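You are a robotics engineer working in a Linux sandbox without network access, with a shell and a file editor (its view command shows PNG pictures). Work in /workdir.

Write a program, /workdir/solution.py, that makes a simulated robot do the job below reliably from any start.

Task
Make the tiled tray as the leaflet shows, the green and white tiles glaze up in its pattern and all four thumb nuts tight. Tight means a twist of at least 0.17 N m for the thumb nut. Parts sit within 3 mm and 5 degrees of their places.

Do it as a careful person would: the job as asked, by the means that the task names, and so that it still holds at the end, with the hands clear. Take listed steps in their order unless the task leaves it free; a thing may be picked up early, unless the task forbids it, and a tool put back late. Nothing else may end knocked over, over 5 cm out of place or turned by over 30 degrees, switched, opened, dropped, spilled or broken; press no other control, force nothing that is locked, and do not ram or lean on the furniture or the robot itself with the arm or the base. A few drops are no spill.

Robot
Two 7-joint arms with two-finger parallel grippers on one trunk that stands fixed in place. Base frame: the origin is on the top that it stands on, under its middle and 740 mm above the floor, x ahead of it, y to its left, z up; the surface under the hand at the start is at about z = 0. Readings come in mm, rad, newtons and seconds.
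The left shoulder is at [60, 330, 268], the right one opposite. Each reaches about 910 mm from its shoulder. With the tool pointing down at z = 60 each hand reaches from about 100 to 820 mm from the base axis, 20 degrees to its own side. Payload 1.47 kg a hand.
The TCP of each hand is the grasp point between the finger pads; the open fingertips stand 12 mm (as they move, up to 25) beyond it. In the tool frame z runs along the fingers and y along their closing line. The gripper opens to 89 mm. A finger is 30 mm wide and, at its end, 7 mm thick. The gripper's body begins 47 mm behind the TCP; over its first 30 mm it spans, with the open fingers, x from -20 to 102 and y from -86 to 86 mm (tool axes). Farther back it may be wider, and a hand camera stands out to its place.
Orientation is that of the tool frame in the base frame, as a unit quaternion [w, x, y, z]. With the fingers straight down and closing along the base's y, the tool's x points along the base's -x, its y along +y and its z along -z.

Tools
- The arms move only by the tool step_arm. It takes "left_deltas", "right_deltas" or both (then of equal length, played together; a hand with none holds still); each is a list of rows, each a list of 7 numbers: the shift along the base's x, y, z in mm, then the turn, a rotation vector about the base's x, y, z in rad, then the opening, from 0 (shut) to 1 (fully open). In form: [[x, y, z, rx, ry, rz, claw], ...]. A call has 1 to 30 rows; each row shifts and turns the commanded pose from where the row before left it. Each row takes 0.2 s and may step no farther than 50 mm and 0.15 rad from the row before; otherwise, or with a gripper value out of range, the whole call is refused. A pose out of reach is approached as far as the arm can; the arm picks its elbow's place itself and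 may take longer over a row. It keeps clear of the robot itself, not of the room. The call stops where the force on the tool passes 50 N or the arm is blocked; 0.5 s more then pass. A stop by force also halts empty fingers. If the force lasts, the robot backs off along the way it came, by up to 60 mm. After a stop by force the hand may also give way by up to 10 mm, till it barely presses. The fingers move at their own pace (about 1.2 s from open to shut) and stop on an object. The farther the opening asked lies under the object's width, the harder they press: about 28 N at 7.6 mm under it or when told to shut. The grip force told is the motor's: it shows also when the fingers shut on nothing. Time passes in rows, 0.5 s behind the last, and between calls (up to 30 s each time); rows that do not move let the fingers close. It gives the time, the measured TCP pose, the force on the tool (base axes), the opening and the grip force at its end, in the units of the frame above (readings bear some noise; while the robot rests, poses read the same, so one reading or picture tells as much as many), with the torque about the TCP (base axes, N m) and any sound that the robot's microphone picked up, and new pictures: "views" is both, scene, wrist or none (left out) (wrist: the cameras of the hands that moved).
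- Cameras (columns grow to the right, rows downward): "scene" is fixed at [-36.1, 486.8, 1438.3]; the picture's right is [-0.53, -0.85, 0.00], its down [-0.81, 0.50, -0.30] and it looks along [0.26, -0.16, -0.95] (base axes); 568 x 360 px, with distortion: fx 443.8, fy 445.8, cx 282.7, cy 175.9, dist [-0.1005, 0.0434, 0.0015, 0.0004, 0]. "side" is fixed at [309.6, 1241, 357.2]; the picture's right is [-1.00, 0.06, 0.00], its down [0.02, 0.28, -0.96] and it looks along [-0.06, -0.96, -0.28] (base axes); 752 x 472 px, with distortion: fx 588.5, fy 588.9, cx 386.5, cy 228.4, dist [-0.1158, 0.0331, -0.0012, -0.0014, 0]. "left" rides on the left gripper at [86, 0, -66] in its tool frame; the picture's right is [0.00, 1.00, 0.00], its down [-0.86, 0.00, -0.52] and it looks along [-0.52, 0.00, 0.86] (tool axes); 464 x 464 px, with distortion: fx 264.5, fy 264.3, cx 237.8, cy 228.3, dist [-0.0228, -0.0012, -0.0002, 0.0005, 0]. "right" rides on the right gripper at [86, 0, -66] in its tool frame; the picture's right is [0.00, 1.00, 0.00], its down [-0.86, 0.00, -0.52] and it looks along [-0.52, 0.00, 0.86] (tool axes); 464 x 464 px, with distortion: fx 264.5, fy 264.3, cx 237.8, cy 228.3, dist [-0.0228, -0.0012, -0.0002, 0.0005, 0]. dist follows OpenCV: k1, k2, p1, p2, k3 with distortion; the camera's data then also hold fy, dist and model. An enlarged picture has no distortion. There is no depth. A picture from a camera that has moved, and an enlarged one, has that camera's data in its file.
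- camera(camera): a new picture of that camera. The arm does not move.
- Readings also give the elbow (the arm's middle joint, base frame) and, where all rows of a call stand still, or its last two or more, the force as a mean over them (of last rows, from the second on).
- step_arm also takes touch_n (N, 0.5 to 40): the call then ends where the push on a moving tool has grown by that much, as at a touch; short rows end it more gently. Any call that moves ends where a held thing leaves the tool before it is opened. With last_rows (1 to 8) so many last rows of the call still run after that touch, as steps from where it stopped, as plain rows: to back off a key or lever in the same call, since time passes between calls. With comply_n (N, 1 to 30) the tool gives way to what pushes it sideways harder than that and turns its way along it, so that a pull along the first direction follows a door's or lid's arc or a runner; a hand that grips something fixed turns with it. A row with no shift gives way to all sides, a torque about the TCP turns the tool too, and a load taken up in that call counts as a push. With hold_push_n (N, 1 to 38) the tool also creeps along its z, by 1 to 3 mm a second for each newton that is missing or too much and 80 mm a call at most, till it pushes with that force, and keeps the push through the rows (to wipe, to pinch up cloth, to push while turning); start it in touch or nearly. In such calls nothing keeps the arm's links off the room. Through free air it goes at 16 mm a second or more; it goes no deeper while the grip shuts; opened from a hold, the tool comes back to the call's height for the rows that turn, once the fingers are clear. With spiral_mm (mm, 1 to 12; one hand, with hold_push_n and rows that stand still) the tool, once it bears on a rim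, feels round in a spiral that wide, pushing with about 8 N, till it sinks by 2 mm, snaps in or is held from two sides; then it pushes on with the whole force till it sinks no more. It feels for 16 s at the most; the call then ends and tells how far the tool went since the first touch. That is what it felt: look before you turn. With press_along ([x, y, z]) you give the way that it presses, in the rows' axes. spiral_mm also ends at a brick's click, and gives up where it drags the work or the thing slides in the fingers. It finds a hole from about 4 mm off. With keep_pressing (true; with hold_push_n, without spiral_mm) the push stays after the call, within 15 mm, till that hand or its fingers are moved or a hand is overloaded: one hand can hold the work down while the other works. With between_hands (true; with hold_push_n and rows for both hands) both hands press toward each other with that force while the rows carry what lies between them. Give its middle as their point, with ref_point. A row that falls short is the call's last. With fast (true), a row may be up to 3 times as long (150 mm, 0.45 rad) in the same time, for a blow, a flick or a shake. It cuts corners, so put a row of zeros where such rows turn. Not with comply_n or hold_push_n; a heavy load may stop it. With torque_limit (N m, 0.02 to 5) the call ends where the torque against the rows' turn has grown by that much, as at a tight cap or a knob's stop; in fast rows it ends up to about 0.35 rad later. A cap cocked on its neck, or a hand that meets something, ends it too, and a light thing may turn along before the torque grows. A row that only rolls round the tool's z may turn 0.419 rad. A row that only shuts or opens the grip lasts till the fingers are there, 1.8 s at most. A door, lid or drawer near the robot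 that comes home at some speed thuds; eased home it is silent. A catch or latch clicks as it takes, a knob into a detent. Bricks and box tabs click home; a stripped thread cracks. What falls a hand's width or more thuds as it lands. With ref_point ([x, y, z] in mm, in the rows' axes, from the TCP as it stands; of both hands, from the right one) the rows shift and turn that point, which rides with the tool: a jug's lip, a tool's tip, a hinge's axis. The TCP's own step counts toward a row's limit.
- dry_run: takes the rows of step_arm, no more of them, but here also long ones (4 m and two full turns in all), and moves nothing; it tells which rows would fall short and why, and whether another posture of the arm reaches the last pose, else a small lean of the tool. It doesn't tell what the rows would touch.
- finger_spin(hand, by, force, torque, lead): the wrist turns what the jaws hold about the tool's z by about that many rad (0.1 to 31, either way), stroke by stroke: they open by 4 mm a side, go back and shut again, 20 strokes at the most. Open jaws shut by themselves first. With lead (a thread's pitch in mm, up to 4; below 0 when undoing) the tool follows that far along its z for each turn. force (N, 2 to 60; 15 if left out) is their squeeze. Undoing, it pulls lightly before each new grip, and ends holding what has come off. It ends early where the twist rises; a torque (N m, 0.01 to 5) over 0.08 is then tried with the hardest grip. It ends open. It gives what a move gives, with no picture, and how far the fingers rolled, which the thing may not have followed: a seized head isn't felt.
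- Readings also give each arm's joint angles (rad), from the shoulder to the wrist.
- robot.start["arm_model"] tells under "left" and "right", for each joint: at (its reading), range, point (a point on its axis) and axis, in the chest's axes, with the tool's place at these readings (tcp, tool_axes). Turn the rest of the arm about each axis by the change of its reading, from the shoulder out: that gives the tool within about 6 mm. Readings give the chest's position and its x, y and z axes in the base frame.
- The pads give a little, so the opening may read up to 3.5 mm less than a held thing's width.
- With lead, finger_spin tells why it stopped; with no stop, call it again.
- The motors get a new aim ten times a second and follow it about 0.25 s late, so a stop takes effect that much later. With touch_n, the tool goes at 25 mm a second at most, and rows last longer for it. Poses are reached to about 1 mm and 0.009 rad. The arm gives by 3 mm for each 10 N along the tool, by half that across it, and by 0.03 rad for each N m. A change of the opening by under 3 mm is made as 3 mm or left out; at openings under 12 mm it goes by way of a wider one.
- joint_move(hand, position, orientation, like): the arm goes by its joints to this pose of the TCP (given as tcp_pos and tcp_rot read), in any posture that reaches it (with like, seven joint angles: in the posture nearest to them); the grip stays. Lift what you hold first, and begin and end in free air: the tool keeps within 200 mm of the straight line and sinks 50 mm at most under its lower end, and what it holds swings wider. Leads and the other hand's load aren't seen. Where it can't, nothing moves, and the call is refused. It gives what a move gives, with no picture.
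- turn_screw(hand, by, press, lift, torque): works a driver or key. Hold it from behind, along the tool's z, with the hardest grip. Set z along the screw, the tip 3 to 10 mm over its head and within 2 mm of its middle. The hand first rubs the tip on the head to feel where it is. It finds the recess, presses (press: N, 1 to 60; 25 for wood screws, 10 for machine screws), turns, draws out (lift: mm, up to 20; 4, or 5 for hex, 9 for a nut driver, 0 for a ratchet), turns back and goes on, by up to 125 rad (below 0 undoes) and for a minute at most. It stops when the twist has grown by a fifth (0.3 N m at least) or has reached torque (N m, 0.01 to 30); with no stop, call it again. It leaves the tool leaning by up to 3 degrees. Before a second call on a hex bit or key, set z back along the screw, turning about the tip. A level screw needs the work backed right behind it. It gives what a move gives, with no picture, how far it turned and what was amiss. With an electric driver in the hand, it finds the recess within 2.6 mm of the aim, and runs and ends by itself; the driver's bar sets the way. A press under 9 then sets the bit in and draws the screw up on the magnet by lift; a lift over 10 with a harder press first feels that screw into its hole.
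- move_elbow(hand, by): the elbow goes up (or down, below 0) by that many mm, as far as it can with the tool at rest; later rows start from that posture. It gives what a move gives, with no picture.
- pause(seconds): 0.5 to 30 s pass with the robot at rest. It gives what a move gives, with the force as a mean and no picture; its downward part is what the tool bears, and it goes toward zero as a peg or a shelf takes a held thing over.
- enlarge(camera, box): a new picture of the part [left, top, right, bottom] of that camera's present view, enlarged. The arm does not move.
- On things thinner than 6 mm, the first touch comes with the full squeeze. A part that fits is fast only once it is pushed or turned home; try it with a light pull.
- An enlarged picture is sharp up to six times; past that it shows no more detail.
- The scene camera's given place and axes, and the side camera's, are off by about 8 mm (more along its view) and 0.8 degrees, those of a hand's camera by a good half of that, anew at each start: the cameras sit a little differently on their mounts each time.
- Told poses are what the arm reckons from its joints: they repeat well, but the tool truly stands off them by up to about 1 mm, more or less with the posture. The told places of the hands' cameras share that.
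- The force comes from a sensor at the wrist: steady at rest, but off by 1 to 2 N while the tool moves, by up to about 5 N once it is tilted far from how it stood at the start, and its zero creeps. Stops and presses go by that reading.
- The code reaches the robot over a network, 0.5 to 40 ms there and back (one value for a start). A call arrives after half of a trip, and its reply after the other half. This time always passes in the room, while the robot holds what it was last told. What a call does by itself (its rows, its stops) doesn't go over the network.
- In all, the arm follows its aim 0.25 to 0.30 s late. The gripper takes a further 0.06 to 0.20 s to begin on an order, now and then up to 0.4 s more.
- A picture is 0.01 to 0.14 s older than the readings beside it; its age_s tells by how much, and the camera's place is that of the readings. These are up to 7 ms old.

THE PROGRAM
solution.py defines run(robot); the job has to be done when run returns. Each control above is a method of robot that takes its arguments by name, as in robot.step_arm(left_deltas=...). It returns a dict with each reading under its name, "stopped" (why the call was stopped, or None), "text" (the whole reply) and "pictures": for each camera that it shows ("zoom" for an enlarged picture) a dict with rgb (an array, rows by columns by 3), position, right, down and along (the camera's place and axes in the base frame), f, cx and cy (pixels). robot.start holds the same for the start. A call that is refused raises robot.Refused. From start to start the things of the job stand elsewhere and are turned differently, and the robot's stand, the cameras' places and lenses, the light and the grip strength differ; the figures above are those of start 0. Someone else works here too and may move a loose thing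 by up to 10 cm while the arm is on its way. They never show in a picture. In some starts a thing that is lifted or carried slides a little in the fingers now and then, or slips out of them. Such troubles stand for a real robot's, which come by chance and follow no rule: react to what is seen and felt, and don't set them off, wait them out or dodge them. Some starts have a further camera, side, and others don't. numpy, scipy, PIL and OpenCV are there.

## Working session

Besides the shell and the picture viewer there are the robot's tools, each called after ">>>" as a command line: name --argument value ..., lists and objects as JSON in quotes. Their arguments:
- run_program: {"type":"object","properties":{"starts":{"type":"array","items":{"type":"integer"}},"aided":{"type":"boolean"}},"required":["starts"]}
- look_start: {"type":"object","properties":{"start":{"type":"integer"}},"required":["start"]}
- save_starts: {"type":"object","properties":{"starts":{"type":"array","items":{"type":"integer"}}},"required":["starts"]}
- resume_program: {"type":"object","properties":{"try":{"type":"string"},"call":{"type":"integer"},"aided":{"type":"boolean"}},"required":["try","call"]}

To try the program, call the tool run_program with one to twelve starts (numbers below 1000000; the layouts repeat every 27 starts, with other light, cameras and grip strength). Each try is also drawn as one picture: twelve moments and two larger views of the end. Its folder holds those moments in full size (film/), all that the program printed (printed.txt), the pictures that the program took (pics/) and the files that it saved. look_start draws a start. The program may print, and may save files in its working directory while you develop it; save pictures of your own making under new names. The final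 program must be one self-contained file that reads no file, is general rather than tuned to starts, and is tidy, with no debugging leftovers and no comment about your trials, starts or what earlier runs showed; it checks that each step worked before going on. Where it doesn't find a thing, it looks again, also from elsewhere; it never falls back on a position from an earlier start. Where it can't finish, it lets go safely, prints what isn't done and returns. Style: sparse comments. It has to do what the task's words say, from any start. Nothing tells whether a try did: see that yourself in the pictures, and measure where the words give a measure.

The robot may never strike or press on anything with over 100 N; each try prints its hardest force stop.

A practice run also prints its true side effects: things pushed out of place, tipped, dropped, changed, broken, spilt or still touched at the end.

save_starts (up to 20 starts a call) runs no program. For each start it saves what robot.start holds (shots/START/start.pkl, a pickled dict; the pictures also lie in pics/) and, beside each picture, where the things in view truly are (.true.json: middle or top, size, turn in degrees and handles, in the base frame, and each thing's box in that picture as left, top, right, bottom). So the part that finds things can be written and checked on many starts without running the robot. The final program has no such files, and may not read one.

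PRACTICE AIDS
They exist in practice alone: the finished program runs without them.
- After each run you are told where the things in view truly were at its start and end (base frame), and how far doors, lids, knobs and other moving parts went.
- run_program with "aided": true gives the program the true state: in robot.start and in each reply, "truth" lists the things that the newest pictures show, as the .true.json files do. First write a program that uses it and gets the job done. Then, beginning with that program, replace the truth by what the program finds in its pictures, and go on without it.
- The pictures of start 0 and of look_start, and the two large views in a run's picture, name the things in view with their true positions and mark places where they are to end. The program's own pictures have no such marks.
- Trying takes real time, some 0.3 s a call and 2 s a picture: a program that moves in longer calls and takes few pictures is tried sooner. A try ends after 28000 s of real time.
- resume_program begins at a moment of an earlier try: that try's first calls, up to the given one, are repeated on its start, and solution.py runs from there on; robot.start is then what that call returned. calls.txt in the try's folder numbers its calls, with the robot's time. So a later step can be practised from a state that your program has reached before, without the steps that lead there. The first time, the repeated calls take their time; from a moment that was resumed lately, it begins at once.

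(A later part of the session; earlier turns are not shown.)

```bash
cd /workdir && cat dev/wrap.py dev/build.sh dev/replay.py dev/tv.py dev/quick.py dev/truth.py dev/cat.py; cat dev/fake.py; ls runs runs/013_start1 | head -60
```

```text
import pickle, traceback, sys, os
np.set_printoptions(precision=1, suppress=True, linewidth=220)
DEV = dict(skip_tighten=False, steps=None, out='out.txt')
class Spy:
    def __init__(s, robot):
        s.r, s.start, s.Refused, s.rec, s.clock, s.truth, s.snaps = robot, robot.start, robot.Refused, [], 0, None, {}
    def __getattr__(s, name):
        def call(**k):
            try: r = getattr(s.r, name)(**k)
            except s.Refused as e:
                s.rec.append((name, k, str(e))); P('REFUSED', name, str(e)[:300]); raise
            s.rec.append((name, k, r)); s.clock = r.get('clock', s.clock)
            if name == 'camera': s.truth = r.get('truth')
            st = r.get('stopped')
            if st and 'as much as was asked' not in st: P('STOP', name, st[:160])
            for key in r:
                if ' hand ' in key or (key == 'sound' and r[key]): P('KEY', key, r[key])
            return r
        return call
DEPTH = [0]
def P(*a): print('%4d %4.0f' % (len(SPY.rec), SPY.clock), ' ' * DEPTH[0], *a, file=OUT, flush=True)
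def fT(T):
    e = np.degrees([yaw_of(T), tilt_of(T)])
    return '(%.1f,%.1f,%.1f|%.1f%s)' % (*T[:3, 3], e[0], ' t%.1f' % e[1] if e[1] > .3 else '')
def F(a):
    if isinstance(a, Arm): return a.name[0].upper()
    if isinstance(a, Part): return ''.join(w[0] for w in a.kind.split()) + fT(a.T)
    if isinstance(a, Step): return 'S%d' % STEPS.index(a)
    if isinstance(a, Grip): return 'G(%.0f t%.0f g%.0f)' % (a.pose[0, 3], np.degrees(tilt_of(a.pose)), a.gap)
    if isinstance(a, View): return 'view'
    if isinstance(a, np.ndarray) and a.shape == (4, 4): return fT(a)
    if isinstance(a, (list, tuple)): return '[' + ' '.join(F(x) for x in (a if len(a) < 5 else a[-1:])) + ']'
    if isinstance(a, float): return '%.2f' % a
    return str(a)[:40]
def trace(cls, name, before=True, after=False, extra=None):
    f = getattr(cls, name)
    def g(self, *a, **k):
        if before: P(name, *map(F, a), *[F(v) for v in k.values()])
        DEPTH[0] += 1; del FITS[:]
        try: r = f(self, *a, **k)
        except Mishap as e:
            if not getattr(e, 'told', 0): P('MISHAP', e); e.told = 1; MISHAPS.append('%d:%s' % (len(SPY.rec), e))
            raise
        finally: DEPTH[0] -= 1
        if after: P(name, *([] if before else map(F, a[:2])), '->', F(r), extra(self, *a) if extra else '')
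        return r
    setattr(cls, name, g)
FITS, MISHAPS = [], []
_fit = fit
def fit(*a):
    r = _fit(*a); FITS.append('%.2f/%.2f/%.2f' % r[:3]); return r
_fm = fit_mount
def fit_mount(*a):
    E, s = _fm(*a); P('mount', difference(np.eye(4), E) * [1, 1, 1, 1000, 1000, 1000], '%.2f' % s, F(a[1]), err(a[1])); return E, s
def err(p):
    T = [t for t in SPY.truth or [] if t['name'].endswith(p.kind)]
    if not T: return ''
    t = min(T, key=lambda t: norm(t['centre'] - p.centre)); d = p.centre - t['centre']
    return 'err%s%s%s' % (d[:2] if p.kind == 'board' else d, '' if 'nut' in p.kind else '%.1f' % wrap(np.degrees(yaw_of(p.T)) - t['yaw'], 180), ' TILT%d' % t['tilt'] if t['tilt'] else '')
_look = Arm.look
def look(arm):
    v = _look(arm); b = JOB.bench
    SPY.snaps[len(SPY.rec)] = dict(name=arm.name, error=arm.error, mount=arm.mount, opening=float(arm.reading('opening')), table=arm.table,
        load=arm.load and (arm.load.kind, arm.load.T), tray=[(p.kind, p.T) for p in b.tray], loose=[(p.kind, p.T) for p in b.loose + b.rests])
    return v
Arm.look = look
_init = Assembly.__init__
def init(self, robot):
    global JOB
    _init(self, robot); JOB = self
Assembly.__init__ = init
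_refresh = Bench.refresh
def refresh(b, view):
    old = list(b.loose); r = _refresh(b, view)
    for p in old:
        if p not in b.loose: P('- gone', F(p), err(p))
    for p in b.loose:
        if p not in old: P('+ new', F(p), err(p))
    return r
Bench.refresh = refresh
_route = Rig.route
def route(j, arm, T):
    r = _route(j, arm, T); b = arm.outfit(); k = [j.risk(arm, t, b) for t in r[::-2]]; p = arm.polar(T)
    P('go', F(arm), fT(T), 'r%.0f roll%.1f rows%d risk %.2f max %.2f q3 %.2f' % (p[0], p[3], len(r), k[0], max(k), arm.reading('joint angles')[2])); return r
Rig.route = route
def hand(a, *_): return 'F%s dev%s open%.1f' % (a.reading('contact_force'), difference(a.T, a.measured())[[0, 1, 2, 5]] * [1, 1, 1, 1000], a.reading('opening'))
for n in 'pick set_aside move_aside drag put_in tighten inspect relocate_tray calibrate find_board free_hands'.split(): trace(Assembly, n)
trace(Arm, 'touch', False, True, hand); trace(Arm, 'spin', False, True, hand)
trace(Arm, 'raise_elbow', False, True, lambda a: a.reading('joint angles'))
trace(Assembly, 'gauge_load', False, True, lambda j, a: '%s grasp%s %s' % (FITS, fT(DOWN @ a.grasp), err(a.load)))
trace(Assembly, 'start_thread', False, True, lambda j, a, *_: hand(a))
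trace(Bench, 'track', False, True, lambda b, *_: '%s %s %s' % (FITS, F(b.board), err(b.board)))
trace(Bench, 'confirm', False, True, lambda b, v, p: '%s rel%s %s' % (FITS, fT(inv(b.board.T) @ p.T), err(p)))
trace(Bench, 'forget')
_tighten = Assembly.tighten
def tighten(j, step, *a):
    if DEV['skip_tighten'] and STEPS.index(step) not in DEV.get('but', ()): j.tight.add(step)
    else: return _tighten(j, step, *a)
Assembly.tighten = tighten
_run = run
def run(robot):
    global SPY, OUT
    SPY, OUT, t = Spy(robot), open(DEV['out'], 'w'), time.time()
    if DEV['steps']: del STEPS[DEV['steps']:]
    try: _run(SPY)
    except Exception:
        P(traceback.format_exc()); print(traceback.format_exc()[-500:])
    finally:
        if DEV['out'] == 'out.txt': pickle.dump((SPY.start, SPY.rec, SPY.snaps), open('rec.pkl', 'wb'))
        print('sim %.0f real %.0f cpu %.0f placed %d tight %d' % (SPY.clock, time.time() - t, time.process_time(), len(JOB.bench.placed), len(JOB.tight)), str(MISHAPS)[:400])
#!/bin/bash
cd /workdir; cat src/[a-z]_*.py > dev/sol.py; python3 -m py_compile dev/sol.py || exit 1
if [ "$1" = final ]; then cp dev/sol.py solution.py; else cat dev/sol.py dev/wrap.py "$@" > solution.py; fi; python3 -m py_compile solution.py
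import sys,pickle,time
sys.path.insert(0,'/workdir'); time.sleep=lambda t:None
import solution as S
class End(BaseException): pass
class Robot:
    class Refused(Exception): pass
    def __init__(s,d,upto=10**9): s.start,s.rec,_=pickle.load(open(d+'/rec.pkl','rb')); s.i=0; s.upto=upto
    def __getattr__(s,name):
        def call(**k):
            if s.i>=min(len(s.rec),s.upto) or s.rec[s.i][0]!=name or set(k)!=set(s.rec[s.i][1]): print('replay ends at',s.i,'of',len(s.rec),name); raise End
            r=s.rec[s.i][2]; s.i+=1
            if isinstance(r,str): raise s.Refused(r)
            return r
        return call
def replay(d,upto=10**9):
    S.DEV['out']='/tmp/replay.txt'
    try: S.run(Robot(d,upto))
    except End: pass
    return S.JOB
if __name__=='__main__': replay(sys.argv[1],*map(int,sys.argv[2:]))
import sys,pickle,time,glob
from sol import *
from show import sheet
np.set_printoptions(precision=2,suppress=True,linewidth=200)
PAL=np.array([[0,0,0],[200,140,150],[240,220,150],[170,100,40],[255,255,0],[0,140,0],[255,255,255],[60,60,160]],np.uint8)
def draw(v,parts,others=(),sc=2,lab=False,tag=''):
    im=cv2.resize(PAL[v.labels] if lab else v.rgb.clip(0,255).astype(np.uint8),None,fx=sc,fy=sc,interpolation=cv2.INTER_CUBIC)
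    for p in parts:
        e=find_edges(v,p,[*parts,*others,*([v.load] if v.load else [])],1.2)
        if not len(e.points): continue
        r=misfit([e]); sl=np.maximum(1.3,.6*v.focal[0]/norm(e.points-v.eye,axis=1))
        for q,f in zip(v.project(e.points),e.found&(abs(r)<sl)):
            cv2.circle(im,tuple(int(a) for a in ((q+.5)*sc*4-2)),5,(0,0,255) if f else (255,0,0),-1,cv2.LINE_AA,2)
    cv2.putText(im,str(tag),(3,18),0,.6,(0,0,255),2)
    return im
def six(T): return np.r_[T[:3,3],np.degrees(Rotation.from_matrix(T[:3,:3]).as_euler('xyz'))]
@lru_cache(2)
def load(run): return pickle.load(open(f'/workdir/runs/{run.replace("_","_start")}/rec.pkl','rb'))
def snap(run,i):
    _,rec,snaps=load(run); s=snaps[i]; r=rec[i-1][2]
    v=View(r['pictures'][s['name']],s['error'],s['table']); v.tool=v.told@inv(s['mount']); v.hide_fingers(s['opening'],1.5)
    v.load=s['load'] and Part(*s['load']); v.truth=r.get('truth'); b=Bench(); tray=[Part(*p) for p in s['tray']]
    if tray: b.board,b.placed=tray[0],dict(enumerate(tray[1:]))
    L=[Part(*p) for p in s['loose']]; b.loose=[p for p in L if p.kind!='rest']; b.rests=[p for p in L if p.kind=='rest']
    return v,b
if __name__=='__main__':
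    # tv.py cols scale run:i[flags] ...   flags: l labels, n no marks, t track first
    ims=[]
    for a in sys.argv[3:]:
        if ':' in a: run,a=a.split(':')
        i=int(a.rstrip('lnt')); v,b=snap(run,i)
        if 't' in a: print(a,b.track(v))
        ims.append(draw(v,[] if 'n' in a else b.tray+b.loose+([v.load] if v.load else []),sc=float(sys.argv[2]),lab='l' in a,tag=run+':'+a))
    sheet(ims,int(sys.argv[1]))
DEV.update(skip_tighten=True, but=(10,))
import json,glob
def truth(s):
    T={}
    for f in glob.glob(f'/workdir/shots/{s}/pics/*.true.json'):
        for t in json.load(open(f))['things']:
            T[(t['name'],tuple(t.get('centre',t.get('top'))))]=t
    return sorted(T.values(),key=lambda t:t['name'])
if __name__=='__main__':
    sizes={}
    for s in range(27):
        T=truth(s)
        print(s,' '.join(f"{''.join(w[0] for w in t['name'].split())}({t['centre'][0]:.0f},{t['centre'][1]:.0f},{t['yaw']:.0f}{'' if not t['tilt'] else ' T'+str(t['tilt'])})" for t in T if t['name']!='tile rest'))
        for t in T: sizes.setdefault((t['name'],tuple(t['size']),tuple(t['foot_top_z'])),set()).add(s)
    for k,v in sorted(sizes.items()): print(k,v)
import sys,numpy as np
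from PIL import Image
# usage: cat.py out cols scale files...
out,cols,sc=sys.argv[1],int(sys.argv[2]),float(sys.argv[3])
ims=[Image.open(f).convert('RGB') for f in sys.argv[4:]]
ims=[i.resize((int(i.width*sc),int(i.height*sc)),Image.LANCZOS) for i in ims]
w=max(i.width for i in ims);h=max(i.height for i in ims)
rows=(len(ims)+cols-1)//cols
M=Image.new('RGB',(w*cols,h*rows))
for k,i in enumerate(ims): M.paste(i,((k%cols)*w,(k//cols)*h))
M.save(out)
import sys,pickle,time,os
os.environ['OMP_NUM_THREADS']=os.environ['OPENBLAS_NUM_THREADS']='1'
sys.path.insert(0,'/workdir'); time.sleep=lambda t:None
import solution as S
from solution import *
from truth import truth
cv2.setNumThreads(1)
COL={PLY:(205,172,105),WOOD:(150,98,58),BRASS:(160,115,30),GREEN:(30,85,28),WHITE:(205,205,205),TABLE:(180,135,135)}
class Robot:
    class Refused(Exception): pass
    def __init__(s,n,slips=()):
        s.start=pickle.load(open(f'/workdir/shots/{n}/start.pkl','rb')); s.clock=0; s.parts=[]; s.leaf=None; s.slips=set(slips); s.carries=0
        for t in truth(n):
            T=pose(*t['centre'][:2],t['foot_top_z'][0],np.radians(t['yaw']))
            if t['name']=='leaflet': s.leaf=apply(T,[[-210,-96,0],[210,-96,0],[210,45,265],[-210,45,265]])
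            elif t['name']!='tile rest': s.parts.append(Part(t['name'].replace('tray ',''),T))
        s.board=[p for p in s.parts if p.kind=='board'][0]
        b=Bench(); b.chart(View(s.start['pictures']['scene'])); s.top=b.cells[b.top]*[1,1,0]
        s.A={h:Arm(s,h) for h in('left','right')}
        for a in s.A.values(): a.open=88.8; a.F=0
    def reply(s,stop=None):
        r=dict(stopped=stop,clock=s.clock)
        for h,a in s.A.items():
            r.update({h+'_tcp_pos':a.T[:3,3].copy(),h+'_tcp_rot':np.roll(Rotation.from_matrix(a.T[:3,:3]).as_quat(),1),h+'_opening':a.open,h+'_grasp_force':20 if a.load else 0,h+'_contact_force':[0,0,a.F],h+'_torque':[0,0,0],h+'_joint angles':[0]*6+[-a.sense*a.polar(a.T)[3]]})
        return r
    def onstud(s,p): return p.material==BRASS and p.T[2,3]<36.5 and min(norm(apply(s.board.T,[u,v,0])[:2]-p.T[:2,3]) for u,v in STUDS)<2
    def floor(s,p): return 35.8 if s.onstud(p) else 10 if s.board.distance(p.centre*[1,1,0])<=0 else 0
    def move_elbow(s,**k): return s.reply()
    def step_arm(s,left_deltas=None,right_deltas=None,touch_n=None,**k):
        a=s.A['left' if left_deltas else 'right']; rows=left_deltas or right_deltas; s.clock+=.5
        for r in rows:
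            if len(rows)>30 or norm(r[:3])>50 or norm(r[3:6])>(.419 if norm(r[:2])<.1 else .15) or not 0<=r[6]<=1: raise s.Refused(str(r))
        for r in rows:
            s.clock+=.2; T=advanced(a.T,r[:6]); g=r[6]*88.8; a.F=0; p=a.load
            tip=apply(T,[0,a.open/2+3,tip_reach(a.open)]); under=[q for q in s.parts if q.distance(tip)<0 and q is not p]
            if touch_n and r[2]<0 and (under or p and (T@a.grasp)[2,3]<s.floor(Part(p.kind,T@a.grasp))): return s.reply("as much as was asked row's line")
            for q in under:
                for o in s.parts if q is s.board else [q]:
                    if o is q or abs(o.T[2,3]-10)<.5: o.T=pose(*r[:2])@o.T
            a.T=T
            if p and (getattr(p,'fix',0) or s.onstud(p)):
                if not getattr(p,'fix',0): p.fix=1; p.T[2,3]=35.7
                p.T[2,3]=max(30,p.T[2,3]+.9*r[5]/6.28); a.F=-3*max((T@a.grasp)[2,3]-p.T[2,3],0)
            elif p: p.T=T@a.grasp
            slip=False
            if p and norm(r[:2])>5: s.carries+=1; slip=s.carries in s.slips
            if p and (g>p.size[1] or slip):
                a.load=None
                if not getattr(p,'fix',0): p.T=pose(*p.T[:2,3],s.floor(p),yaw_of(p.T))
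                if slip: a.open=g; return s.reply('left the tool')
            if not a.load:
                was,a.open=a.open,g
                for q in s.parts:
                    if q is not s.board and g<q.size[1]<was and q.distance(apply(T,[0,0,21]))<0: a.load,a.grasp,a.open=q,inv(T)@q.T,q.size[1]-.4
        return s.reply()
    def finger_spin(s,hand,by,**k):
        a=s.A[hand]; a.load=None; a.open=32; s.clock+=8; p=min((p for p in s.parts if p.material==BRASS),key=lambda p:norm(p.centre-a.T[:3,3]))
        a.T=a.T@pose(yaw=by); p.T[2,3]=max(30,p.T[2,3]-by/6.28); return s.reply('torque asked for' if p.T[2,3]<=30 else None)
    def camera(s,camera):
        pic=dict(s.start['pictures'][camera])
        if camera!='scene':
            a=s.A[camera]; C=a.T@a.mount; pic.update(position=C[:3,3],right=C[:3,0],down=C[:3,1],along=C[:3,2],dist=np.zeros(5)); im=np.full((928,928,3),90,np.uint8)
            def poly(P,c):
                q=(P-C[:3,3])@C[:3,:3]; q=q[q[:,2]>8]
                if len(q)>2: cv2.fillConvexPoly(im,cv2.convexHull(((q[:,:2]/q[:,2:]*[pic['f'],pic['fy']]+[pic['cx'],pic['cy']])*16-4).astype(np.int32)),tuple(map(int,c)),8,3)
            poly(s.top,COL[TABLE])
            for p in sorted(s.parts,key=lambda p:p.T[2,3]+p.size[2]+(p.kind=='short rail')*.5):
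                if p.material==BRASS:
                    poly(apply(p.T,np.r_[RING*10.5+[0,0,4.5],RING*10.5+[0,0,15.5]]),COL[BRASS]); poly(apply(p.T,RING*3.1+[0,0,16]),(50,35,10))
                else:
                    for b in p.body: poly(apply(p.T,box_points([b],1000)),COL[p.material])
            if s.leaf is not None: poly(s.leaf,COL[WHITE])
            pic['rgb']=cv2.resize(im,(464,464),interpolation=cv2.INTER_AREA)
        return dict(pictures={camera:pic},truth=[dict(name=p.kind,centre=p.centre,yaw=np.degrees(yaw_of(p.T)),tilt=0) for p in s.parts])
if __name__=='__main__':
    n=int(sys.argv[1]); S.DEV['out']=f'/tmp/fake{n}.txt'; print(n,end=' '); S.run(Robot(n,map(int,sys.argv[2:])))
runs:
002_start1
004_start25
005_start13
006_start13
007_start13
008_start13
009_start23
009_start5
010_start23
010_start5
011_start12
011_start13
011_start16
011_start19
011_start22
011_start6
012_start13
012_start4
013_start1
013_start13
013_start4
014_start13

runs/013_start1:
calls.txt
film
film.png
out.txt
pics
printed.txt
rec.pkl
solution.py
```

View /workdir/start0/pics/000_scene.png

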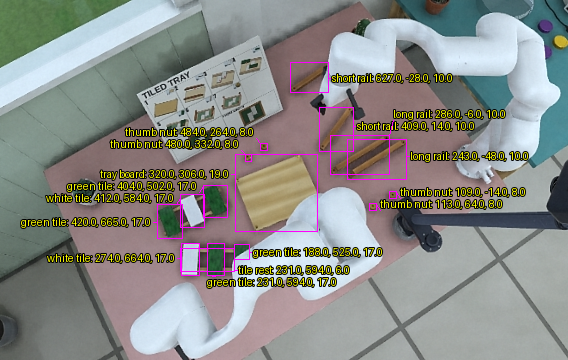

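```bash
cd /workdir && grep -v " go \|new\|gone\|raise_elbow\|KEY\|confirm" runs/013_start1/out.txt | cut -c1-190 | head -150
```

```text
   5    3  find_board
   8    7   track view [0.20] -> True ['0.99/1.00/0.27'] b(403.9,318.7,0.0|-78.1) err[3.9 7.7]-0.1
   9    7  calibrate L
  19   23   mount [-4.1  6.3  6.   1.7  0.9  3.6] 0.90 b(400.1,311.2,0.0|-78.2) err[0.1 0.2]-0.2
  20   23  calibrate R
  32   47   mount [ -1.3  -4.3   1.6 -10.1  -8.1  -1.1] 0.71 b(400.9,310.4,0.0|-77.8) err[ 0.9 -0.6]0.2
  56   96  move_aside tn(307.5,127.5,-0.0|169.9) [b(393.4,287.9,0.0|-77.8) b(385.9,265.4,0.0|-77.8) b(378.4,242.9,0.0|-77.8) b(370.9,220.4,0.0|-77.8)]
  56   96   pick R tn(307.5,127.5,-0.0|169.9) G(0 t0 g40) 1.05
  60  110    touch (307.1,129.9,31.4|-127.5) 0 -> 0.34 F[ 0.2  0.6 -0.3] dev[ 0.2 -0.3  0.3 -2.4] open40.1
  62  112   set_aside R None [b(393.4,287.9,0.0|-77.8) b(385.9,265.4,0.0|-77.8) b(378.4,242.9,0.0|-77.8) b(370.9,220.4,0.0|-77.8)]
  63  112    gauge_load R -> view ['1.00/0.69/0.94'] grasp(-0.8,0.3,-31.8|-0.0 t1.0) err[1.7 2.8 0.2]
  66  119    touch (198.9,9.2,31.8|-127.5 t1.0) 6 -> 0.20 F[-0.1  0.5  0. ] dev[ 0.4  0.2  0.  -1.5] open21.7
  68  122  drag b(400.9,310.4,0.0|-77.8) [-30 -90]
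  72  132   touch (400.9,310.4,22.4|102.2) 4 -> 0.19 F[ 0.  -0.1  1.1] dev[ 0.5 -0.1  0.  -2.5] open88.7
  76  142  inspect
  78  143   track view -> False ['0.00/1.00/2.00'] b(370.9,220.4,0.0|-77.8) err[-17.1 -38.6]3.2
  78  143   relocate_tray
  80  145    track view [0.20] -> True ['0.99/1.00/0.31'] b(388.1,261.2,0.0|-80.9) err[0.1 2.2]0.1
  83  151   track view -> True ['1.00/0.96/0.11'] b(388.9,259.7,0.0|-80.9) err[0.9 0.7]0.1
  83  151  put_in S0
 106  202   pick L lr(293.6,-40.3,-0.0|108.0) G(-25 t0 g36) 0
 111  211    touch (299.9,-63.3,31.4|107.9) 0 -> -0.80 F[ 0.1 -0.2  0.1] dev[ 1.   0.9 -0.8 -5.7] open36.5
 115  216   gauge_load L -> view ['1.00/0.56/0.18'] grasp(25.4,0.6,-30.6|-0.4) err[ 0.   0.6 -0.5]-0.6
 115  216   track view -> True ['1.00/0.41/0.15'] b(388.0,259.4,0.0|-80.9) err[0.  0.4]0.1
 118  225   touch (307.7,220.9,40.6|99.5) 2.50 -> 0.01 F[-0.2 -0.1  0.7] dev[ 1.6  0.5 -0.  -5. ] open18.1
 119  225   gauge_load L -> view ['0.96/0.56/0.17'] grasp(25.4,0.5,-30.3|-0.4) err[-0.4  0.1  0.5]-0.1
 120  226  inspect
 123  229   track view -> True ['0.99/0.80/0.10'] b(388.4,259.6,0.0|-80.9) err[-0.6 -0.4]0.1
 123  229  put_in S1
 123  229   pick L lr(109.7,-84.1,0.2|81.3) G(-25 t0 g36) 0
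 128  239    touch (104.5,-108.7,31.4|81.4) 0 -> 0.10 F[ 0.1 -0.3  0. ] dev[ 1.8  0.5  0.1 -2.3] open35.9
 132  246   gauge_load L -> view ['0.38/0.62/0.34', '0.62/0.60/0.29'] grasp(36.9,0.5,-31.4|-0.5 t0.3) err[-1.6 12.5 -0.1]0.0
 132  246   track view -> True ['0.94/0.28/0.14'] b(388.8,260.2,0.0|-81.0) err[-0.2  0.2]-0.0
 136  252   touch (480.5,237.5,41.6|99.4 t0.3) 2.50 -> 25.55 F[-0.1 -0.2  0. ] dev[ 2.1 -0.4  0.  -8.9] open18.1
 139  253   gauge_load L -> view ['0.62/0.62/0.29'] grasp(35.7,0.3,-30.1|-0.6 t1.1) err[-1.3 11.2  1.5]-0.7 TILT1
 139  253   track view -> True ['1.00/0.25/0.15'] b(388.8,260.3,0.0|-81.1) err[-0.2  0.3]-0.1
 143  258   touch (480.1,239.1,40.7|99.6 t1.1) 2.50 -> 25.34 F[ 0.3  0.  -0.5] dev[ 2.6 -0.4  0.  -4. ] open18.1
 146  260   gauge_load L -> view ['0.62/0.62/0.27'] grasp(35.5,0.2,-29.6|-0.7 t1.0) err[-1.5 11.3  1.5]-0.3 TILT2
 146  260   track view -> True ['0.99/0.25/0.15'] b(388.4,260.3,0.0|-81.0) err[-0.6  0.3]-0.0
 150  265   touch (478.8,239.1,40.2|99.6 t1.0) 2.50 -> 26.92 F[ 0.3 -0.1  0.2] dev[ 2.4 -0.3  0.  -5. ] open18.1
 153  266   gauge_load L -> view ['0.50/0.62/0.34', '0.56/0.59/0.24'] grasp(35.0,0.6,-32.7|-0.4 t0.8) err[-1.3 10.6 -2.1]-0.1 TILT1
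 153  266   track view -> True ['1.00/0.25/0.15'] b(388.8,260.3,0.0|-81.0) err[-0.2  0.3]-0.0
 157  272   touch (481.4,239.1,42.3|99.3 t0.8) 2.50 -> 25.56 F[ 0.2 -0.1 -0.6] dev[ 2.1 -0.2 -0.  -2.8] open18.1
 160  274   gauge_load L -> view ['0.25/0.60/0.23', '0.44/0.61/0.34'] grasp(35.0,0.6,-32.7|-0.4 t0.8) err[-1.4 11.1 -1.1]-0.1 TILT1
 160  274   track view -> True ['1.00/0.26/0.15'] b(388.7,260.5,0.0|-80.9) err[-0.3  0.5]0.1
 164  279   touch (480.2,240.1,42.3|99.4 t0.8) 2.50 -> 25.56 F[ 0.3 -0.2 -0.1] dev[ 2.1 -0.1 -0.  -2.7] open18.1
 167  281   gauge_load L -> view ['0.31/0.59/0.33', '0.62/0.61/0.34'] grasp(35.1,0.4,-31.0|-0.5 t0.4) err[-2.3 11.1  0.6]-0.3 TILT1
 167  281   track view -> True ['1.00/0.26/0.15'] b(388.5,260.4,0.0|-81.0) err[-0.5  0.4]0.0
 171  286   touch (480.1,238.4,40.9|99.5 t0.4) 2.50 -> 25.72 F[-0.2 -0.1  0.5] dev[ 2.3  0.4 -0.  -7.7] open18.1
 171  286  free_hands
 172  287   set_aside L
 173  287    gauge_load L -> view ['0.56/0.62/0.35'] grasp(35.0,0.2,-28.8|-0.6 t0.6) err[-1.3 11.3  2.9]-0.4 TILT1
 176  295    touch (502.8,-31.5,29.2|160.1 t0.6) 6 -> 1.43 F[0.2 0.  0.5] dev[ 1.7  0.2  0.  -4.6] open18.1
 178  298  inspect
 180  301   track view -> True ['0.98/0.78/0.14'] b(388.6,259.7,0.0|-80.9) err[-0.4 -0.3]0.1
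 193  327  put_in S1
 193  327   pick L lr(480.8,-21.7,0.0|159.5) G(-25 t0 g36) 0
 197  335    touch (504.9,-32.3,31.4|159.3) 0 -> -1.30 F[0.3 0.  0. ] dev[ 1.5  0.4 -1.3 -1.3] open36.5
 201  342   gauge_load L -> view ['0.95/0.60/0.13'] grasp(26.9,0.7,-30.3|-0.4) err[1.4 0.2 0.3]-0.7
 201  342   track view -> True ['0.88/0.34/0.14'] b(389.6,260.3,0.0|-80.9) err[0.6 0.3]0.1
 205  347   touch (469.6,300.4,40.2|-80.5) 2.50 -> 26.44 F[ 0.3 -0.4  0.3] dev[ 1.6  0.2  0.4 -6.6] open18.1
 208  349   gauge_load L -> view ['0.93/0.60/0.13'] grasp(26.8,0.7,-30.3|-0.4 t0.5) err[ 1.1 -0.2 -0.2]-0.3
 208  349   track view -> True ['0.84/0.34/0.14'] b(389.5,260.5,0.0|-80.9) err[0.5 0.5]0.1
 212  354   touch (469.4,300.7,40.0|-80.5 t0.5) 2.50 -> 25.88 F[ 0.3  0.  -0.5] dev[ 1.6  0.1  0.  -7.2] open18.1
 215  355   gauge_load L -> view ['0.95/0.60/0.10'] grasp(26.7,0.6,-30.1|-0.4 t1.3) err[0.6 0.  0. ]-0.2 TILT1
 215  355   track view -> True ['0.94/0.33/0.14'] b(389.8,260.5,0.0|-80.9) err[0.8 0.5]0.1
 219  361   touch (470.6,301.1,39.5|-80.5 t1.3) 2.50 -> 27.36 F[-0.1 -0.3  0.8] dev[ 2.1  0.   0.  -6.9] open18.1
 222  362   gauge_load L -> view ['0.94/0.60/0.13'] grasp(26.6,0.6,-30.4|-0.4 t1.2) err[0.9 0.2 0.1]-0.2
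 222  362   track view -> True ['0.94/0.34/0.14'] b(389.8,260.1,0.0|-80.9) err[0.8 0.1]0.1
 226  368   touch (468.8,300.3,39.8|-80.5 t1.2) 2.50 -> 26.74 F[ 0.3 -0.1 -0.7] dev[ 1.9  0.3  0.4 -6.9] open18.1
 229  369   gauge_load L -> view ['0.92/0.60/0.10'] grasp(26.6,0.6,-30.5|-0.3 t1.7) err[0.5 0.2 0.1]-0.2
 229  369   track view -> True ['0.86/0.33/0.14'] b(389.7,260.4,0.0|-80.9) err[0.7 0.4]0.1
 233  374   touch (469.7,300.1,39.7|-80.6 t1.7) 2.50 -> 26.94 F[ 0.2 -0.1  0.4] dev[ 2.   0.3  0.  -5.7] open18.1
 236  376   gauge_load L -> view ['0.94/0.60/0.12'] grasp(26.6,0.5,-30.5|-0.4 t1.7) err[ 0.7 -0.2 -0.2]-0.3
 236  376   track view -> True ['0.85/0.32/0.14'] b(389.5,260.5,0.0|-80.8) err[0.5 0.5]0.2
 240  381   touch (469.1,302.1,39.8|-80.4 t1.7) 2.50 -> 26.91 F[ 0.  -0.1  0.3] dev[1.7 0.3 0.  2. ] open18.1
 240  381  free_hands
 241  381   set_aside L
 242  381    gauge_load L -> view ['0.99/0.60/0.12'] grasp(26.6,0.4,-30.7|-0.4 t1.6) err[ 0.9  0.3 -0.1]-0.8 TILT1
 245  389    touch (376.9,465.5,29.9|-170.0 t1.6) 6 -> 0.04 F[ 0.4 -0.2  0.1] dev[ 2.7  0.1 -0.   4.2] open18.1
 247  392  inspect
 249  393   track view -> True ['0.99/0.84/0.13'] b(388.9,259.6,0.0|-80.8) err[-0.1 -0.4]0.2
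 255  408  put_in S1
 255  408   pick L lr(352.7,459.7,0.0|-170.2) G(-25 t0 g36) 0
 259  414    touch (376.4,464.1,31.4|-170.1) 0 -> -0.50 F[ 0.5  0.  -0.1] dev[ 1.3  1.1 -0.5 -4.9] open35.5
 263  419   gauge_load L -> view ['0.94/0.61/0.13'] grasp(26.7,0.6,-30.9|-0.4 t0.3) err[ 0.3  0.8 -0.2]-0.1
 263  419   track view -> True ['1.00/0.26/0.14'] b(388.6,260.5,0.0|-80.9) err[-0.4  0.5]0.1
 267  425   touch (478.8,248.0,41.1|99.5 t0.3) 2.50 -> 26.83 F[0.5 0.1 0. ] dev[ 2.   0.6 -0.  -2.2] open18.1
 270  426   gauge_load L -> view ['0.81/0.62/0.13'] grasp(26.8,0.5,-30.0|-0.5 t0.8) err[-0.3  0.2  0.9]-0.1
 270  426   track view -> True ['1.00/0.25/0.14'] b(388.6,260.3,0.0|-80.9) err[-0.4  0.3]0.1
 274  432   touch (478.6,248.1,40.4|99.6 t0.8) 2.50 -> 26.53 F[0.3 0.5 1.1] dev[ 2.2  0.3 -0.   3.9] open18.1
 277  433   gauge_load L -> view ['0.62/0.62/0.16'] grasp(26.8,0.4,-29.0|-0.5 t1.3) err[0.4 0.2 1.9]-0.7 TILT1
 277  433   track view -> True ['1.00/0.25/0.14'] b(388.8,260.5,0.0|-81.0) err[-0.2  0.5]0.0
 281  443   touch (477.9,248.2,39.6|99.5 t1.3) 2.50 -> 2.14 F[0.5 0.2 0. ] dev[ 0.8  1.  -0.   5.4] open18.1
 282  443   gauge_load L -> view ['1.00/0.62/0.11'] grasp(26.9,0.5,-30.0|-0.3 t0.8) err[-0.4  0.9  0.3]-0.4
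 283  444  inspect
 286  447   track view -> True ['0.97/0.75/0.11'] b(388.9,259.7,0.0|-80.9) err[-0.1 -0.3]0.1
 286  447  put_in S2
 286  447   pick L wt(171.6,698.8,11.2|18.0) G(20 t0 g67) 3.14
 291  457    touch (151.8,690.4,37.1|-162.1) 0 -> 1.26 F[0.5 0.3 0.2] dev[0.8 0.3 1.3 0.8] open67.6
 295  465   gauge_load L -> view ['1.00/0.70/0.11'] grasp(-18.2,0.8,-26.5|-0.2 t0.4) err[-0.1 -0.6  0.5]-0.2
 295  465   track view -> True ['0.80/0.29/0.22'] b(389.3,259.0,0.0|-81.0) err[ 0.3 -1. ]0.0
 298  474   touch (342.5,278.4,36.6|-170.8 t0.4) 2.50 -> 0.19 F[ 0.8 -0.1  0.2] dev[ 2.3  1.2 -0.   3.8] open49.2
 299  474   gauge_load L -> view ['1.00/0.68/0.14'] grasp(-17.1,0.9,-26.8|-0.2 t1.1) err[-0.6 -0.6 -0.2]-0.8
 300  476  inspect
 303  478   track view -> True ['0.94/0.79/0.15'] b(389.1,259.8,0.0|-80.9) err[ 0.1 -0.2]0.1
 303  478  drag wt(362.2,282.4,10.0|-170.8) [-2.  -1.3]
 306  484   touch (362.2,282.4,44.4|-170.8) 4 -> 0.00 F[0.7 0.3 1.5] dev[2.  1.5 0.  1.2] open18.4
 309  487  inspect
 311  488   track view -> True ['0.93/0.78/0.15'] b(389.2,259.8,0.0|-80.9) err[ 0.2 -0.2]0.1
 311  488  drag wt(358.1,280.4,10.0|-170.7) [2.2 0.8]
 314  494   touch (358.1,280.4,44.4|-170.7) 4 -> 0.10 F[0.2 0.  0.2] dev[ 1.6  1.   0.  -1.4] open17.7
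 317  497  inspect
 319  498   track view -> True ['0.90/0.77/0.15'] b(389.0,259.8,0.0|-80.9) err[ 0.  -0.2]0.1
 319  498  put_in S3
 319  498   pick L wt(408.5,644.2,8.6|5.5) G(-20 t0 g67) 3.14
 324  506    touch (430.7,640.9,37.1|-174.6) 0 -> 0.06 F[0.3 0.2 0.1] dev[1.8 1.  0.1 3.2] open66.9
 328  513   gauge_load L -> view ['0.79/0.62/0.34'] grasp(21.4,0.7,-25.6|-0.2) err[-0.1 -0.8  0.4]-0.2
 328  513   track view -> True ['0.70/0.43/0.24'] b(389.5,259.7,0.0|-80.9) err[ 0.5 -0.3]0.1
 331  522   touch (439.5,242.5,35.5|-170.7) 2.50 -> 0.74 F[-0.2  0.1  0.7] dev[ 1.4  1.7 -0.   4. ] open48.8
 332  522   gauge_load L -> view ['1.00/0.29/4.12'] grasp(21.7,0.6,-25.7|-0.1 t0.6) err[-0.7 -0.   0.3]-0.6
 333  523  inspect
 336  525   track view -> True ['0.93/0.78/0.15'] b(389.2,259.8,0.0|-80.9) err[ 0.2 -0.2]0.1
 336  525  drag wt(420.1,240.2,10.0|-170.8) [-2.  -1.6]
 339  531   touch (420.1,240.2,44.4|-170.8) 4 -> 0.10 F[0.3 0.2 0.2] dev[2.  0.9 0.  1.3] open17.7
 342  534  inspect
 344  536   track view -> True ['0.89/0.78/0.15'] b(389.4,259.6,0.0|-80.9) err[ 0.4 -0.4]0.1
 346  539   track view -> True ['0.80/0.65/0.10'] b(389.6,260.1,0.0|-80.9) err[0.6 0.1]0.1
 346  539  drag wt(363.0,280.7,10.0|-171.3) [-2.4  0.7]
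 349  546   touch (363.0,280.7,44.4|-171.3) 4 -> 0.00 F[0.1 0.2 0.9] dev[1.8 1.6 0.  1.6] open17.7
 352  548  inspect
 354  549   track view -> True ['0.89/0.76/0.15'] b(389.3,259.8,0.0|-80.8) err[ 0.3 -0.2]0.2
 354  549  put_in S4
 354  549   pick L gt(221.1,542.1,7.2|17.8) G(44 t0 g67) 3.14
 358  556    touch (180.3,526.9,36.3|-162.1) 0 -> 0.30 F[0.2 0.2 0.1] dev[1.9 1.1 0.3 1.6] open66.9
 363  563   gauge_load L -> view ['1.00/0.79/0.07'] grasp(-42.2,0.8,-25.0|0.0 t0.3) err[-0.9  1.  -1. ]-0.5
 363  563   track view -> True ['0.71/0.18/0.29'] b(388.2,260.3,0.0|-81.0) err[-0.8  0.3]-0.0
 367  570   touch (418.0,402.5,35.3|99.0 t0.3) 2.50 -> 16.92 F[-0.8  0.1  0.6] dev[ 1.9  1.5  0.  -0.8] open49.2
 371  572   gauge_load L -> view ['1.00/0.81/0.07'] grasp(-42.3,0.8,-24.8|-0.0 t0.6) err[-0.1  0.8 -0.3]-0.8
 371  572   track view -> True ['0.86/0.18/0.31'] b(388.9,260.6,0.0|-81.3) err[-0.1  0.6]-0.3
 374  581   touch (419.7,402.6,35.2|98.7 t0.6) 2.50 -> -0.13 F[ 0.2  0.2 -0.6] dev[-0.2 -0.4 -0.  -8.7] open49.2
 375  581   gauge_load L -> view ['1.00/0.79/0.07'] grasp(-42.3,1.0,-24.8|-0.1 t0.5) err[-1.3  0.6 -0.9]-0.9
 376  583  drag gt(424.4,360.6,10.0|98.0) [  7.2 -42.2]
 381  590   touch (424.4,360.6,44.4|98.0) 4 -> 0.10 F[0.2 0.2 0.5] dev[ 0.3  0.1  0.  -3.1] open18.4
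 384  595  inspect
 386  596   track view -> True ['0.82/0.61/0.10'] b(389.0,259.9,0.0|-81.0) err[-0.  -0.1]-0.0
 386  596  drag wt(418.1,241.0,10.0|-171.3) [-0.3 -2.5]
 389  602   touch (418.1,241.0,44.4|98.7) 4 -> 0.10 F[-0.1  0.1  0.8] dev[ 0.7 -0.1  0.  -9.6] open18.1
 392  604  inspect
 394  606   track view -> True ['0.86/0.61/0.10'] b(389.2,260.1,0.0|-81.1) err[0.2 0.1]-0.1
```

```bash
cd /workdir && grep -v " go \|raise_elbow\|KEY\|confirm\|track\|gauge" runs/013_start4/out.txt | cut -c1-170 | head -130
```

```text
   5    3  find_board
  10    8  calibrate R
  19   20   mount [ -3.    3.9 -12.2  12.3   2.8  -1.1] 0.78 b(285.4,186.8,0.0|-75.9) err[ 0.4 -0.2]0.1
  19   20   + new sr(286.9,-70.6,-0.0|90.0) err[-38.2  25.4  -0. ]-1.0
  19   20   + new tn(474.7,50.2,-0.0|-169.5) err[-3.3  2.2 -0. ]
  19   20   + new tn(168.9,-29.6,0.0|90.1) err[-0.1  0.4  0. ]
  19   20   + new gt(284.6,428.5,2.2|8.0) err[  5.6   7.5 -10.3]0.0
  20   20  calibrate L
  29   40   mount [-2.4 -3.2  5.7 -1.5 -0.6  0. ] 0.99 b(284.6,186.7,0.0|-76.2) err[-0.4 -0.3]-0.2
  29   40   + new tn(528.0,-69.7,0.0|90.0) err[-2.   1.3  0. ]
  35   50  + new gt(439.2,432.7,7.3|10.8) err[ 0.2  5.7 -5.2]-0.2
  43   60  + new wt(423.7,510.6,11.2|11.0) err[-0.3  2.6 -1.3]0.0
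  43   60  + new gt(407.2,594.6,7.4|10.9) err[-0.8  6.6 -5.1]-0.1
  50   69  - gone gt(433.9,431.3,5.3|10.7) err[-5.1  4.3 -7.2]-0.3
  50   69  + new gt(440.5,434.3,6.9|10.7) err[ 1.5  7.3 -5.6]-0.3
  55   80  move_aside sr(284.7,-75.0,0.0|89.7) [b(292.1,164.2,0.0|-76.2) b(299.6,141.7,0.0|-76.2) b(307.1,119.2,0.0|-76.2) b(314.6,96.7,0.0|-76.2)]
  55   80   pick R sr(284.7,-75.0,0.0|89.7) G(0 t0 g36) 3.14
  57   88    - gone sr(284.7,-75.0,0.0|-90.3) err[-40.3  21.    0. ]-1.3
  57   88    + new lr(287.0,-100.3,-0.1|89.9) err[-0.  -0.3 -0.1]-0.1
  57   88    + new tn(458.5,-165.5,0.0|128.7) err[-1.5  0.5  0. ]
  57   88    forget sr(284.7,-75.0,0.0|-90.3)
  57   88    MISHAP the short rail is no longer where it was
  57   88  free_hands
  57   88  inspect
  73  116  move_aside lr(287.0,-100.3,-0.1|89.9) [b(293.3,164.3,0.0|-75.9) b(300.8,141.8,0.0|-75.9) b(308.3,119.3,0.0|-75.9) b(315.8,96.8,0.0|-75.9)]
  73  116   pick L lr(287.0,-100.3,-0.1|89.9) G(0 t0 g36) 0
  79  131    touch (286.6,-100.1,31.4|89.6) 0 -> 5.10 F[0.4 0.2 0.4] dev[ 0.3 -0.8  0.  -1.5] open35.9
  79  131    MISHAP the fingers found no room beside the long rail
  79  131  free_hands
  80  133  inspect
  84  139  - gone gt(436.6,434.0,5.3|10.6) err[-2.4  7.  -7.2]-0.4
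  84  139  + new gt(436.0,436.2,4.6|11.0) err[-3.   9.2 -7.9]-0.0
  94  155  drag b(284.8,186.3,0.0|-76.3) [90  0]
  97  168   touch (284.8,186.3,22.4|103.7) 4 -> -0.01 F[0.4 0.  0.3] dev[-0.2  0.7  0.  -1.5] open88.7
 101  178  inspect
 103  179   relocate_tray
 108  186  put_in S0
 108  186   pick R lr(286.6,-100.1,0.0|89.6) G(-25 t0 g36) 0
 113  196    touch (287.5,-125.3,31.4|90.0) 0 -> 5.40 F[-0.3  0.4  1.1] dev[0.4 0.5 0.1 2.9] open35.5
 113  196    MISHAP the fingers found no room beside the long rail
 113  196  free_hands
 114  197  inspect
 127  213  + new sr(384.5,-121.4,-0.1|92.4) err[-1.5  1.6 -0.1]-0.6
 129  218  put_in S0
 129  218   pick L lr(287.5,-100.3,0.0|90.0) G(-25 t0 g36) 3.14
 136  231    touch (287.3,-75.3,31.4|-90.4) 0 -> 5.40 F[0.2 0.1 1.2] dev[-0.3  1.6  0.   1.3] open35.9
 136  231    MISHAP the fingers found no room beside the long rail
 136  231  free_hands
 137  233  inspect
 147  247  + new sr(323.3,-95.1,-0.0|90.6) err[-2.7  1.9 -0. ]-0.4
 151  252  put_in S0
 151  252   pick L lr(287.1,-100.3,0.0|-90.4) G(-25 t0 g36) 3.14
 156  265    touch (286.3,-125.1,31.4|89.6) 0 -> 0.20 F[0.3 0.  0.3] dev[-1.7  1.5  0.2  0.2] open35.9
 164  275   touch (280.1,139.5,41.6|103.5) 2.50 -> 26.85 F[0.4 0.  0.1] dev[-1.4  1.4 -0.  -1.3] open18.1
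 171  282   touch (280.0,139.5,41.6|103.5) 2.50 -> 26.69 F[ 0.5 -0.2 -0.2] dev[-1.   1.3 -0.  -1.2] open18.1
 178  288   touch (279.5,139.3,41.6|103.4) 2.50 -> 26.80 F[ 0.2 -0.3  0.6] dev[-0.9  1.6 -0.  -0.6] open18.1
 185  295   touch (281.2,139.7,41.6|103.4) 2.50 -> 26.59 F[ 0.5  0.1 -0.2] dev[-0.7  1.4 -0.  -0.9] open18.1
 192  302   touch (279.9,140.7,41.5|103.4) 2.50 -> 26.91 F[0.2 0.1 0.8] dev[-1.   1.1 -0.  -0.7] open18.1
 199  309   touch (280.6,139.0,41.5|103.5 t0.4) 2.50 -> 26.02 F[ 0.   0.  -0.2] dev[ 0.7 -0.8  0.  -1.1] open18.1
 199  309  free_hands
 200  310   set_aside L
 205  317    touch (126.4,83.6,31.5|133.9 t0.4) 6 -> -0.32 F[ 0.1  0.  -0.2] dev[ 0.5 -1.4  0.  -1.8] open18.1
 207  320  inspect
 221  345  put_in S0
 221  345   pick L lr(110.4,98.5,0.0|133.4) G(-25 t0 g36) 0
 226  358    touch (127.2,81.0,31.4|133.6) 0 -> 0.70 F[ 0.2 -0.2  0.4] dev[ 0.9 -1.8  0.7 -4.3] open35.9
 233  373   touch (269.0,186.9,42.3|-76.6) 2.50 -> -0.28 F[ 0.4  0.1 -0.7] dev[ 1.1 -0.7 -0.  -1.3] open18.1
 235  375  inspect
 238  378  put_in S1
 241  381   + new lr(240.6,-118.3,0.1|88.1) err[-0.4  1.7  0.1]0.1
 241  381   pick L lr(240.6,-118.3,0.1|88.1) G(-25 t0 g36) 0
 246  390    touch (239.6,-144.9,31.4|88.0) 0 -> 0.40 F[ 0.2 -0.1  0.1] dev[ 0.3 -1.1  0.4 -1. ] open35.5
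 254  402   touch (449.0,176.2,41.7|103.5) 2.50 -> 26.48 F[ 0.5 -0.3  0.9] dev[ 1.  -0.8  0.  -7. ] open18.1
 261  409   touch (449.4,176.2,41.7|103.4) 2.50 -> 26.52 F[ 0.2 -0.2  0.4] dev[ 1.  -0.9  0.  -6.4] open18.1
 267  419   touch (448.2,176.1,41.6|103.3) 2.50 -> -0.03 F[0.2 0.2 0.3] dev[ 1.2 -0.8  0.  -6.3] open18.1
 269  420  inspect
 274  427  put_in S2
 274  427   pick L wt(424.1,508.9,13.3|11.1) G(-20 t0 g67) 3.14
 278  437    touch (443.0,511.3,37.1|-169.2) 0 -> 0.16 F[0.6 0.1 0.3] dev[ 1.1 -0.5  0.2 -4.2] open67.6
 285  453   touch (308.1,195.6,35.1|13.6) 2.50 -> 0.39 F[ 0.2 -0.3  0. ] dev[ 1.5 -0.9  0.  -8.6] open49.2
 287  454  inspect
 290  457  drag wt(330.3,200.3,10.0|12.6) [-1.8  0.8]
 294  464   touch (330.3,200.3,44.4|102.6) 4 -> 0.00 F[ 0.5 -0.3  0.5] dev[ 1.8 -0.6  0.  -8.9] open17.7
 297  467  inspect
 306  482  put_in S3
 308  485   - gone gt(278.3,423.9,4.9|7.9) err[-0.7  2.9 -7.6]-0.1
 308  485   + new gt(281.3,427.4,5.9|8.0) err[ 2.3  6.4 -6.6]-0.0
 310  488   - gone tn(476.5,47.2,-0.1|-108.6) err[-1.5 -0.8 -0.1]
 310  488   + new tn(478.0,48.7,-0.0|80.8) err[-0.   0.7 -0. ]
 331  522   MISHAP no white tile was found
 331  522  free_hands
 331  522  inspect
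 353  561  put_in S3
 377  603   MISHAP no white tile was found
 377  603  free_hands
 377  603  inspect
 394  633  put_in S3
 420  688   MISHAP no white tile was found
 420  688  free_hands
 420  688  inspect
 441  722  put_in S3
 469  777   MISHAP no white tile was found
 469  777  free_hands
 469  777  inspect
 483  801  - gone tn(476.2,49.6,-0.2|139.9) err[-1.8  1.6 -0.2]
 483  801  + new tn(476.7,49.4,-0.0|170.4) err[-1.3  1.4 -0. ]
 488  811  + new gt(257.3,514.6,0.8|7.7) err[-10.7  12.6 -11.7]-0.3
 488  811  put_in S3
 506  842   - gone gt(432.8,432.7,3.5|10.7) err[-6.2  5.7 -9. ]-0.3
 506  842   + new gt(437.1,435.2,5.1|10.5) err[-1.9  8.2 -7.4]-0.5
 508  845   - gone gt(405.9,595.8,4.8|10.7) err[-2.1  7.8 -7.7]-0.3
 508  845   + new gt(400.7,599.5,2.3|10.7) err[ -7.3  11.5 -10.2]-0.3
 516  862   MISHAP no white tile was found
 516  862  free_hands
 516  862  inspect
 534  900  - gone gt(400.7,599.5,2.3|10.7) err[ -7.3  11.5 -10.2]-0.3
 534  900  + new gt(403.4,598.5,4.4|10.7) err[-4.6 10.5 -8.1]-0.3
 536  904  put_in S3
 542  911   - gone gt(433.1,435.6,2.7|10.7) err[-5.9  8.6 -9.8]-0.3
 542  911   + new gt(437.4,435.0,5.4|10.7) err[-1.6  8.1 -7.1]-0.3
 549  929   + new gt(401.7,598.3,2.5|10.6) err[ -6.3  10.3 -10. ]-0.4
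 559  942   MISHAP no white tile was found
 559  942  free_hands
 559  942  inspect
 575  980  - gone gt(437.4,433.4,4.5|10.6) err[-1.6  6.4 -8. ]-0.4
 575  980  + new gt(435.7,436.4,4.1|10.8) err[-3.3  9.4 -8.4]-0.2
 579  986  put_in S3
 602 1025   MISHAP no white tile was found
 602 1025  free_hands
 602 1025  inspect
```

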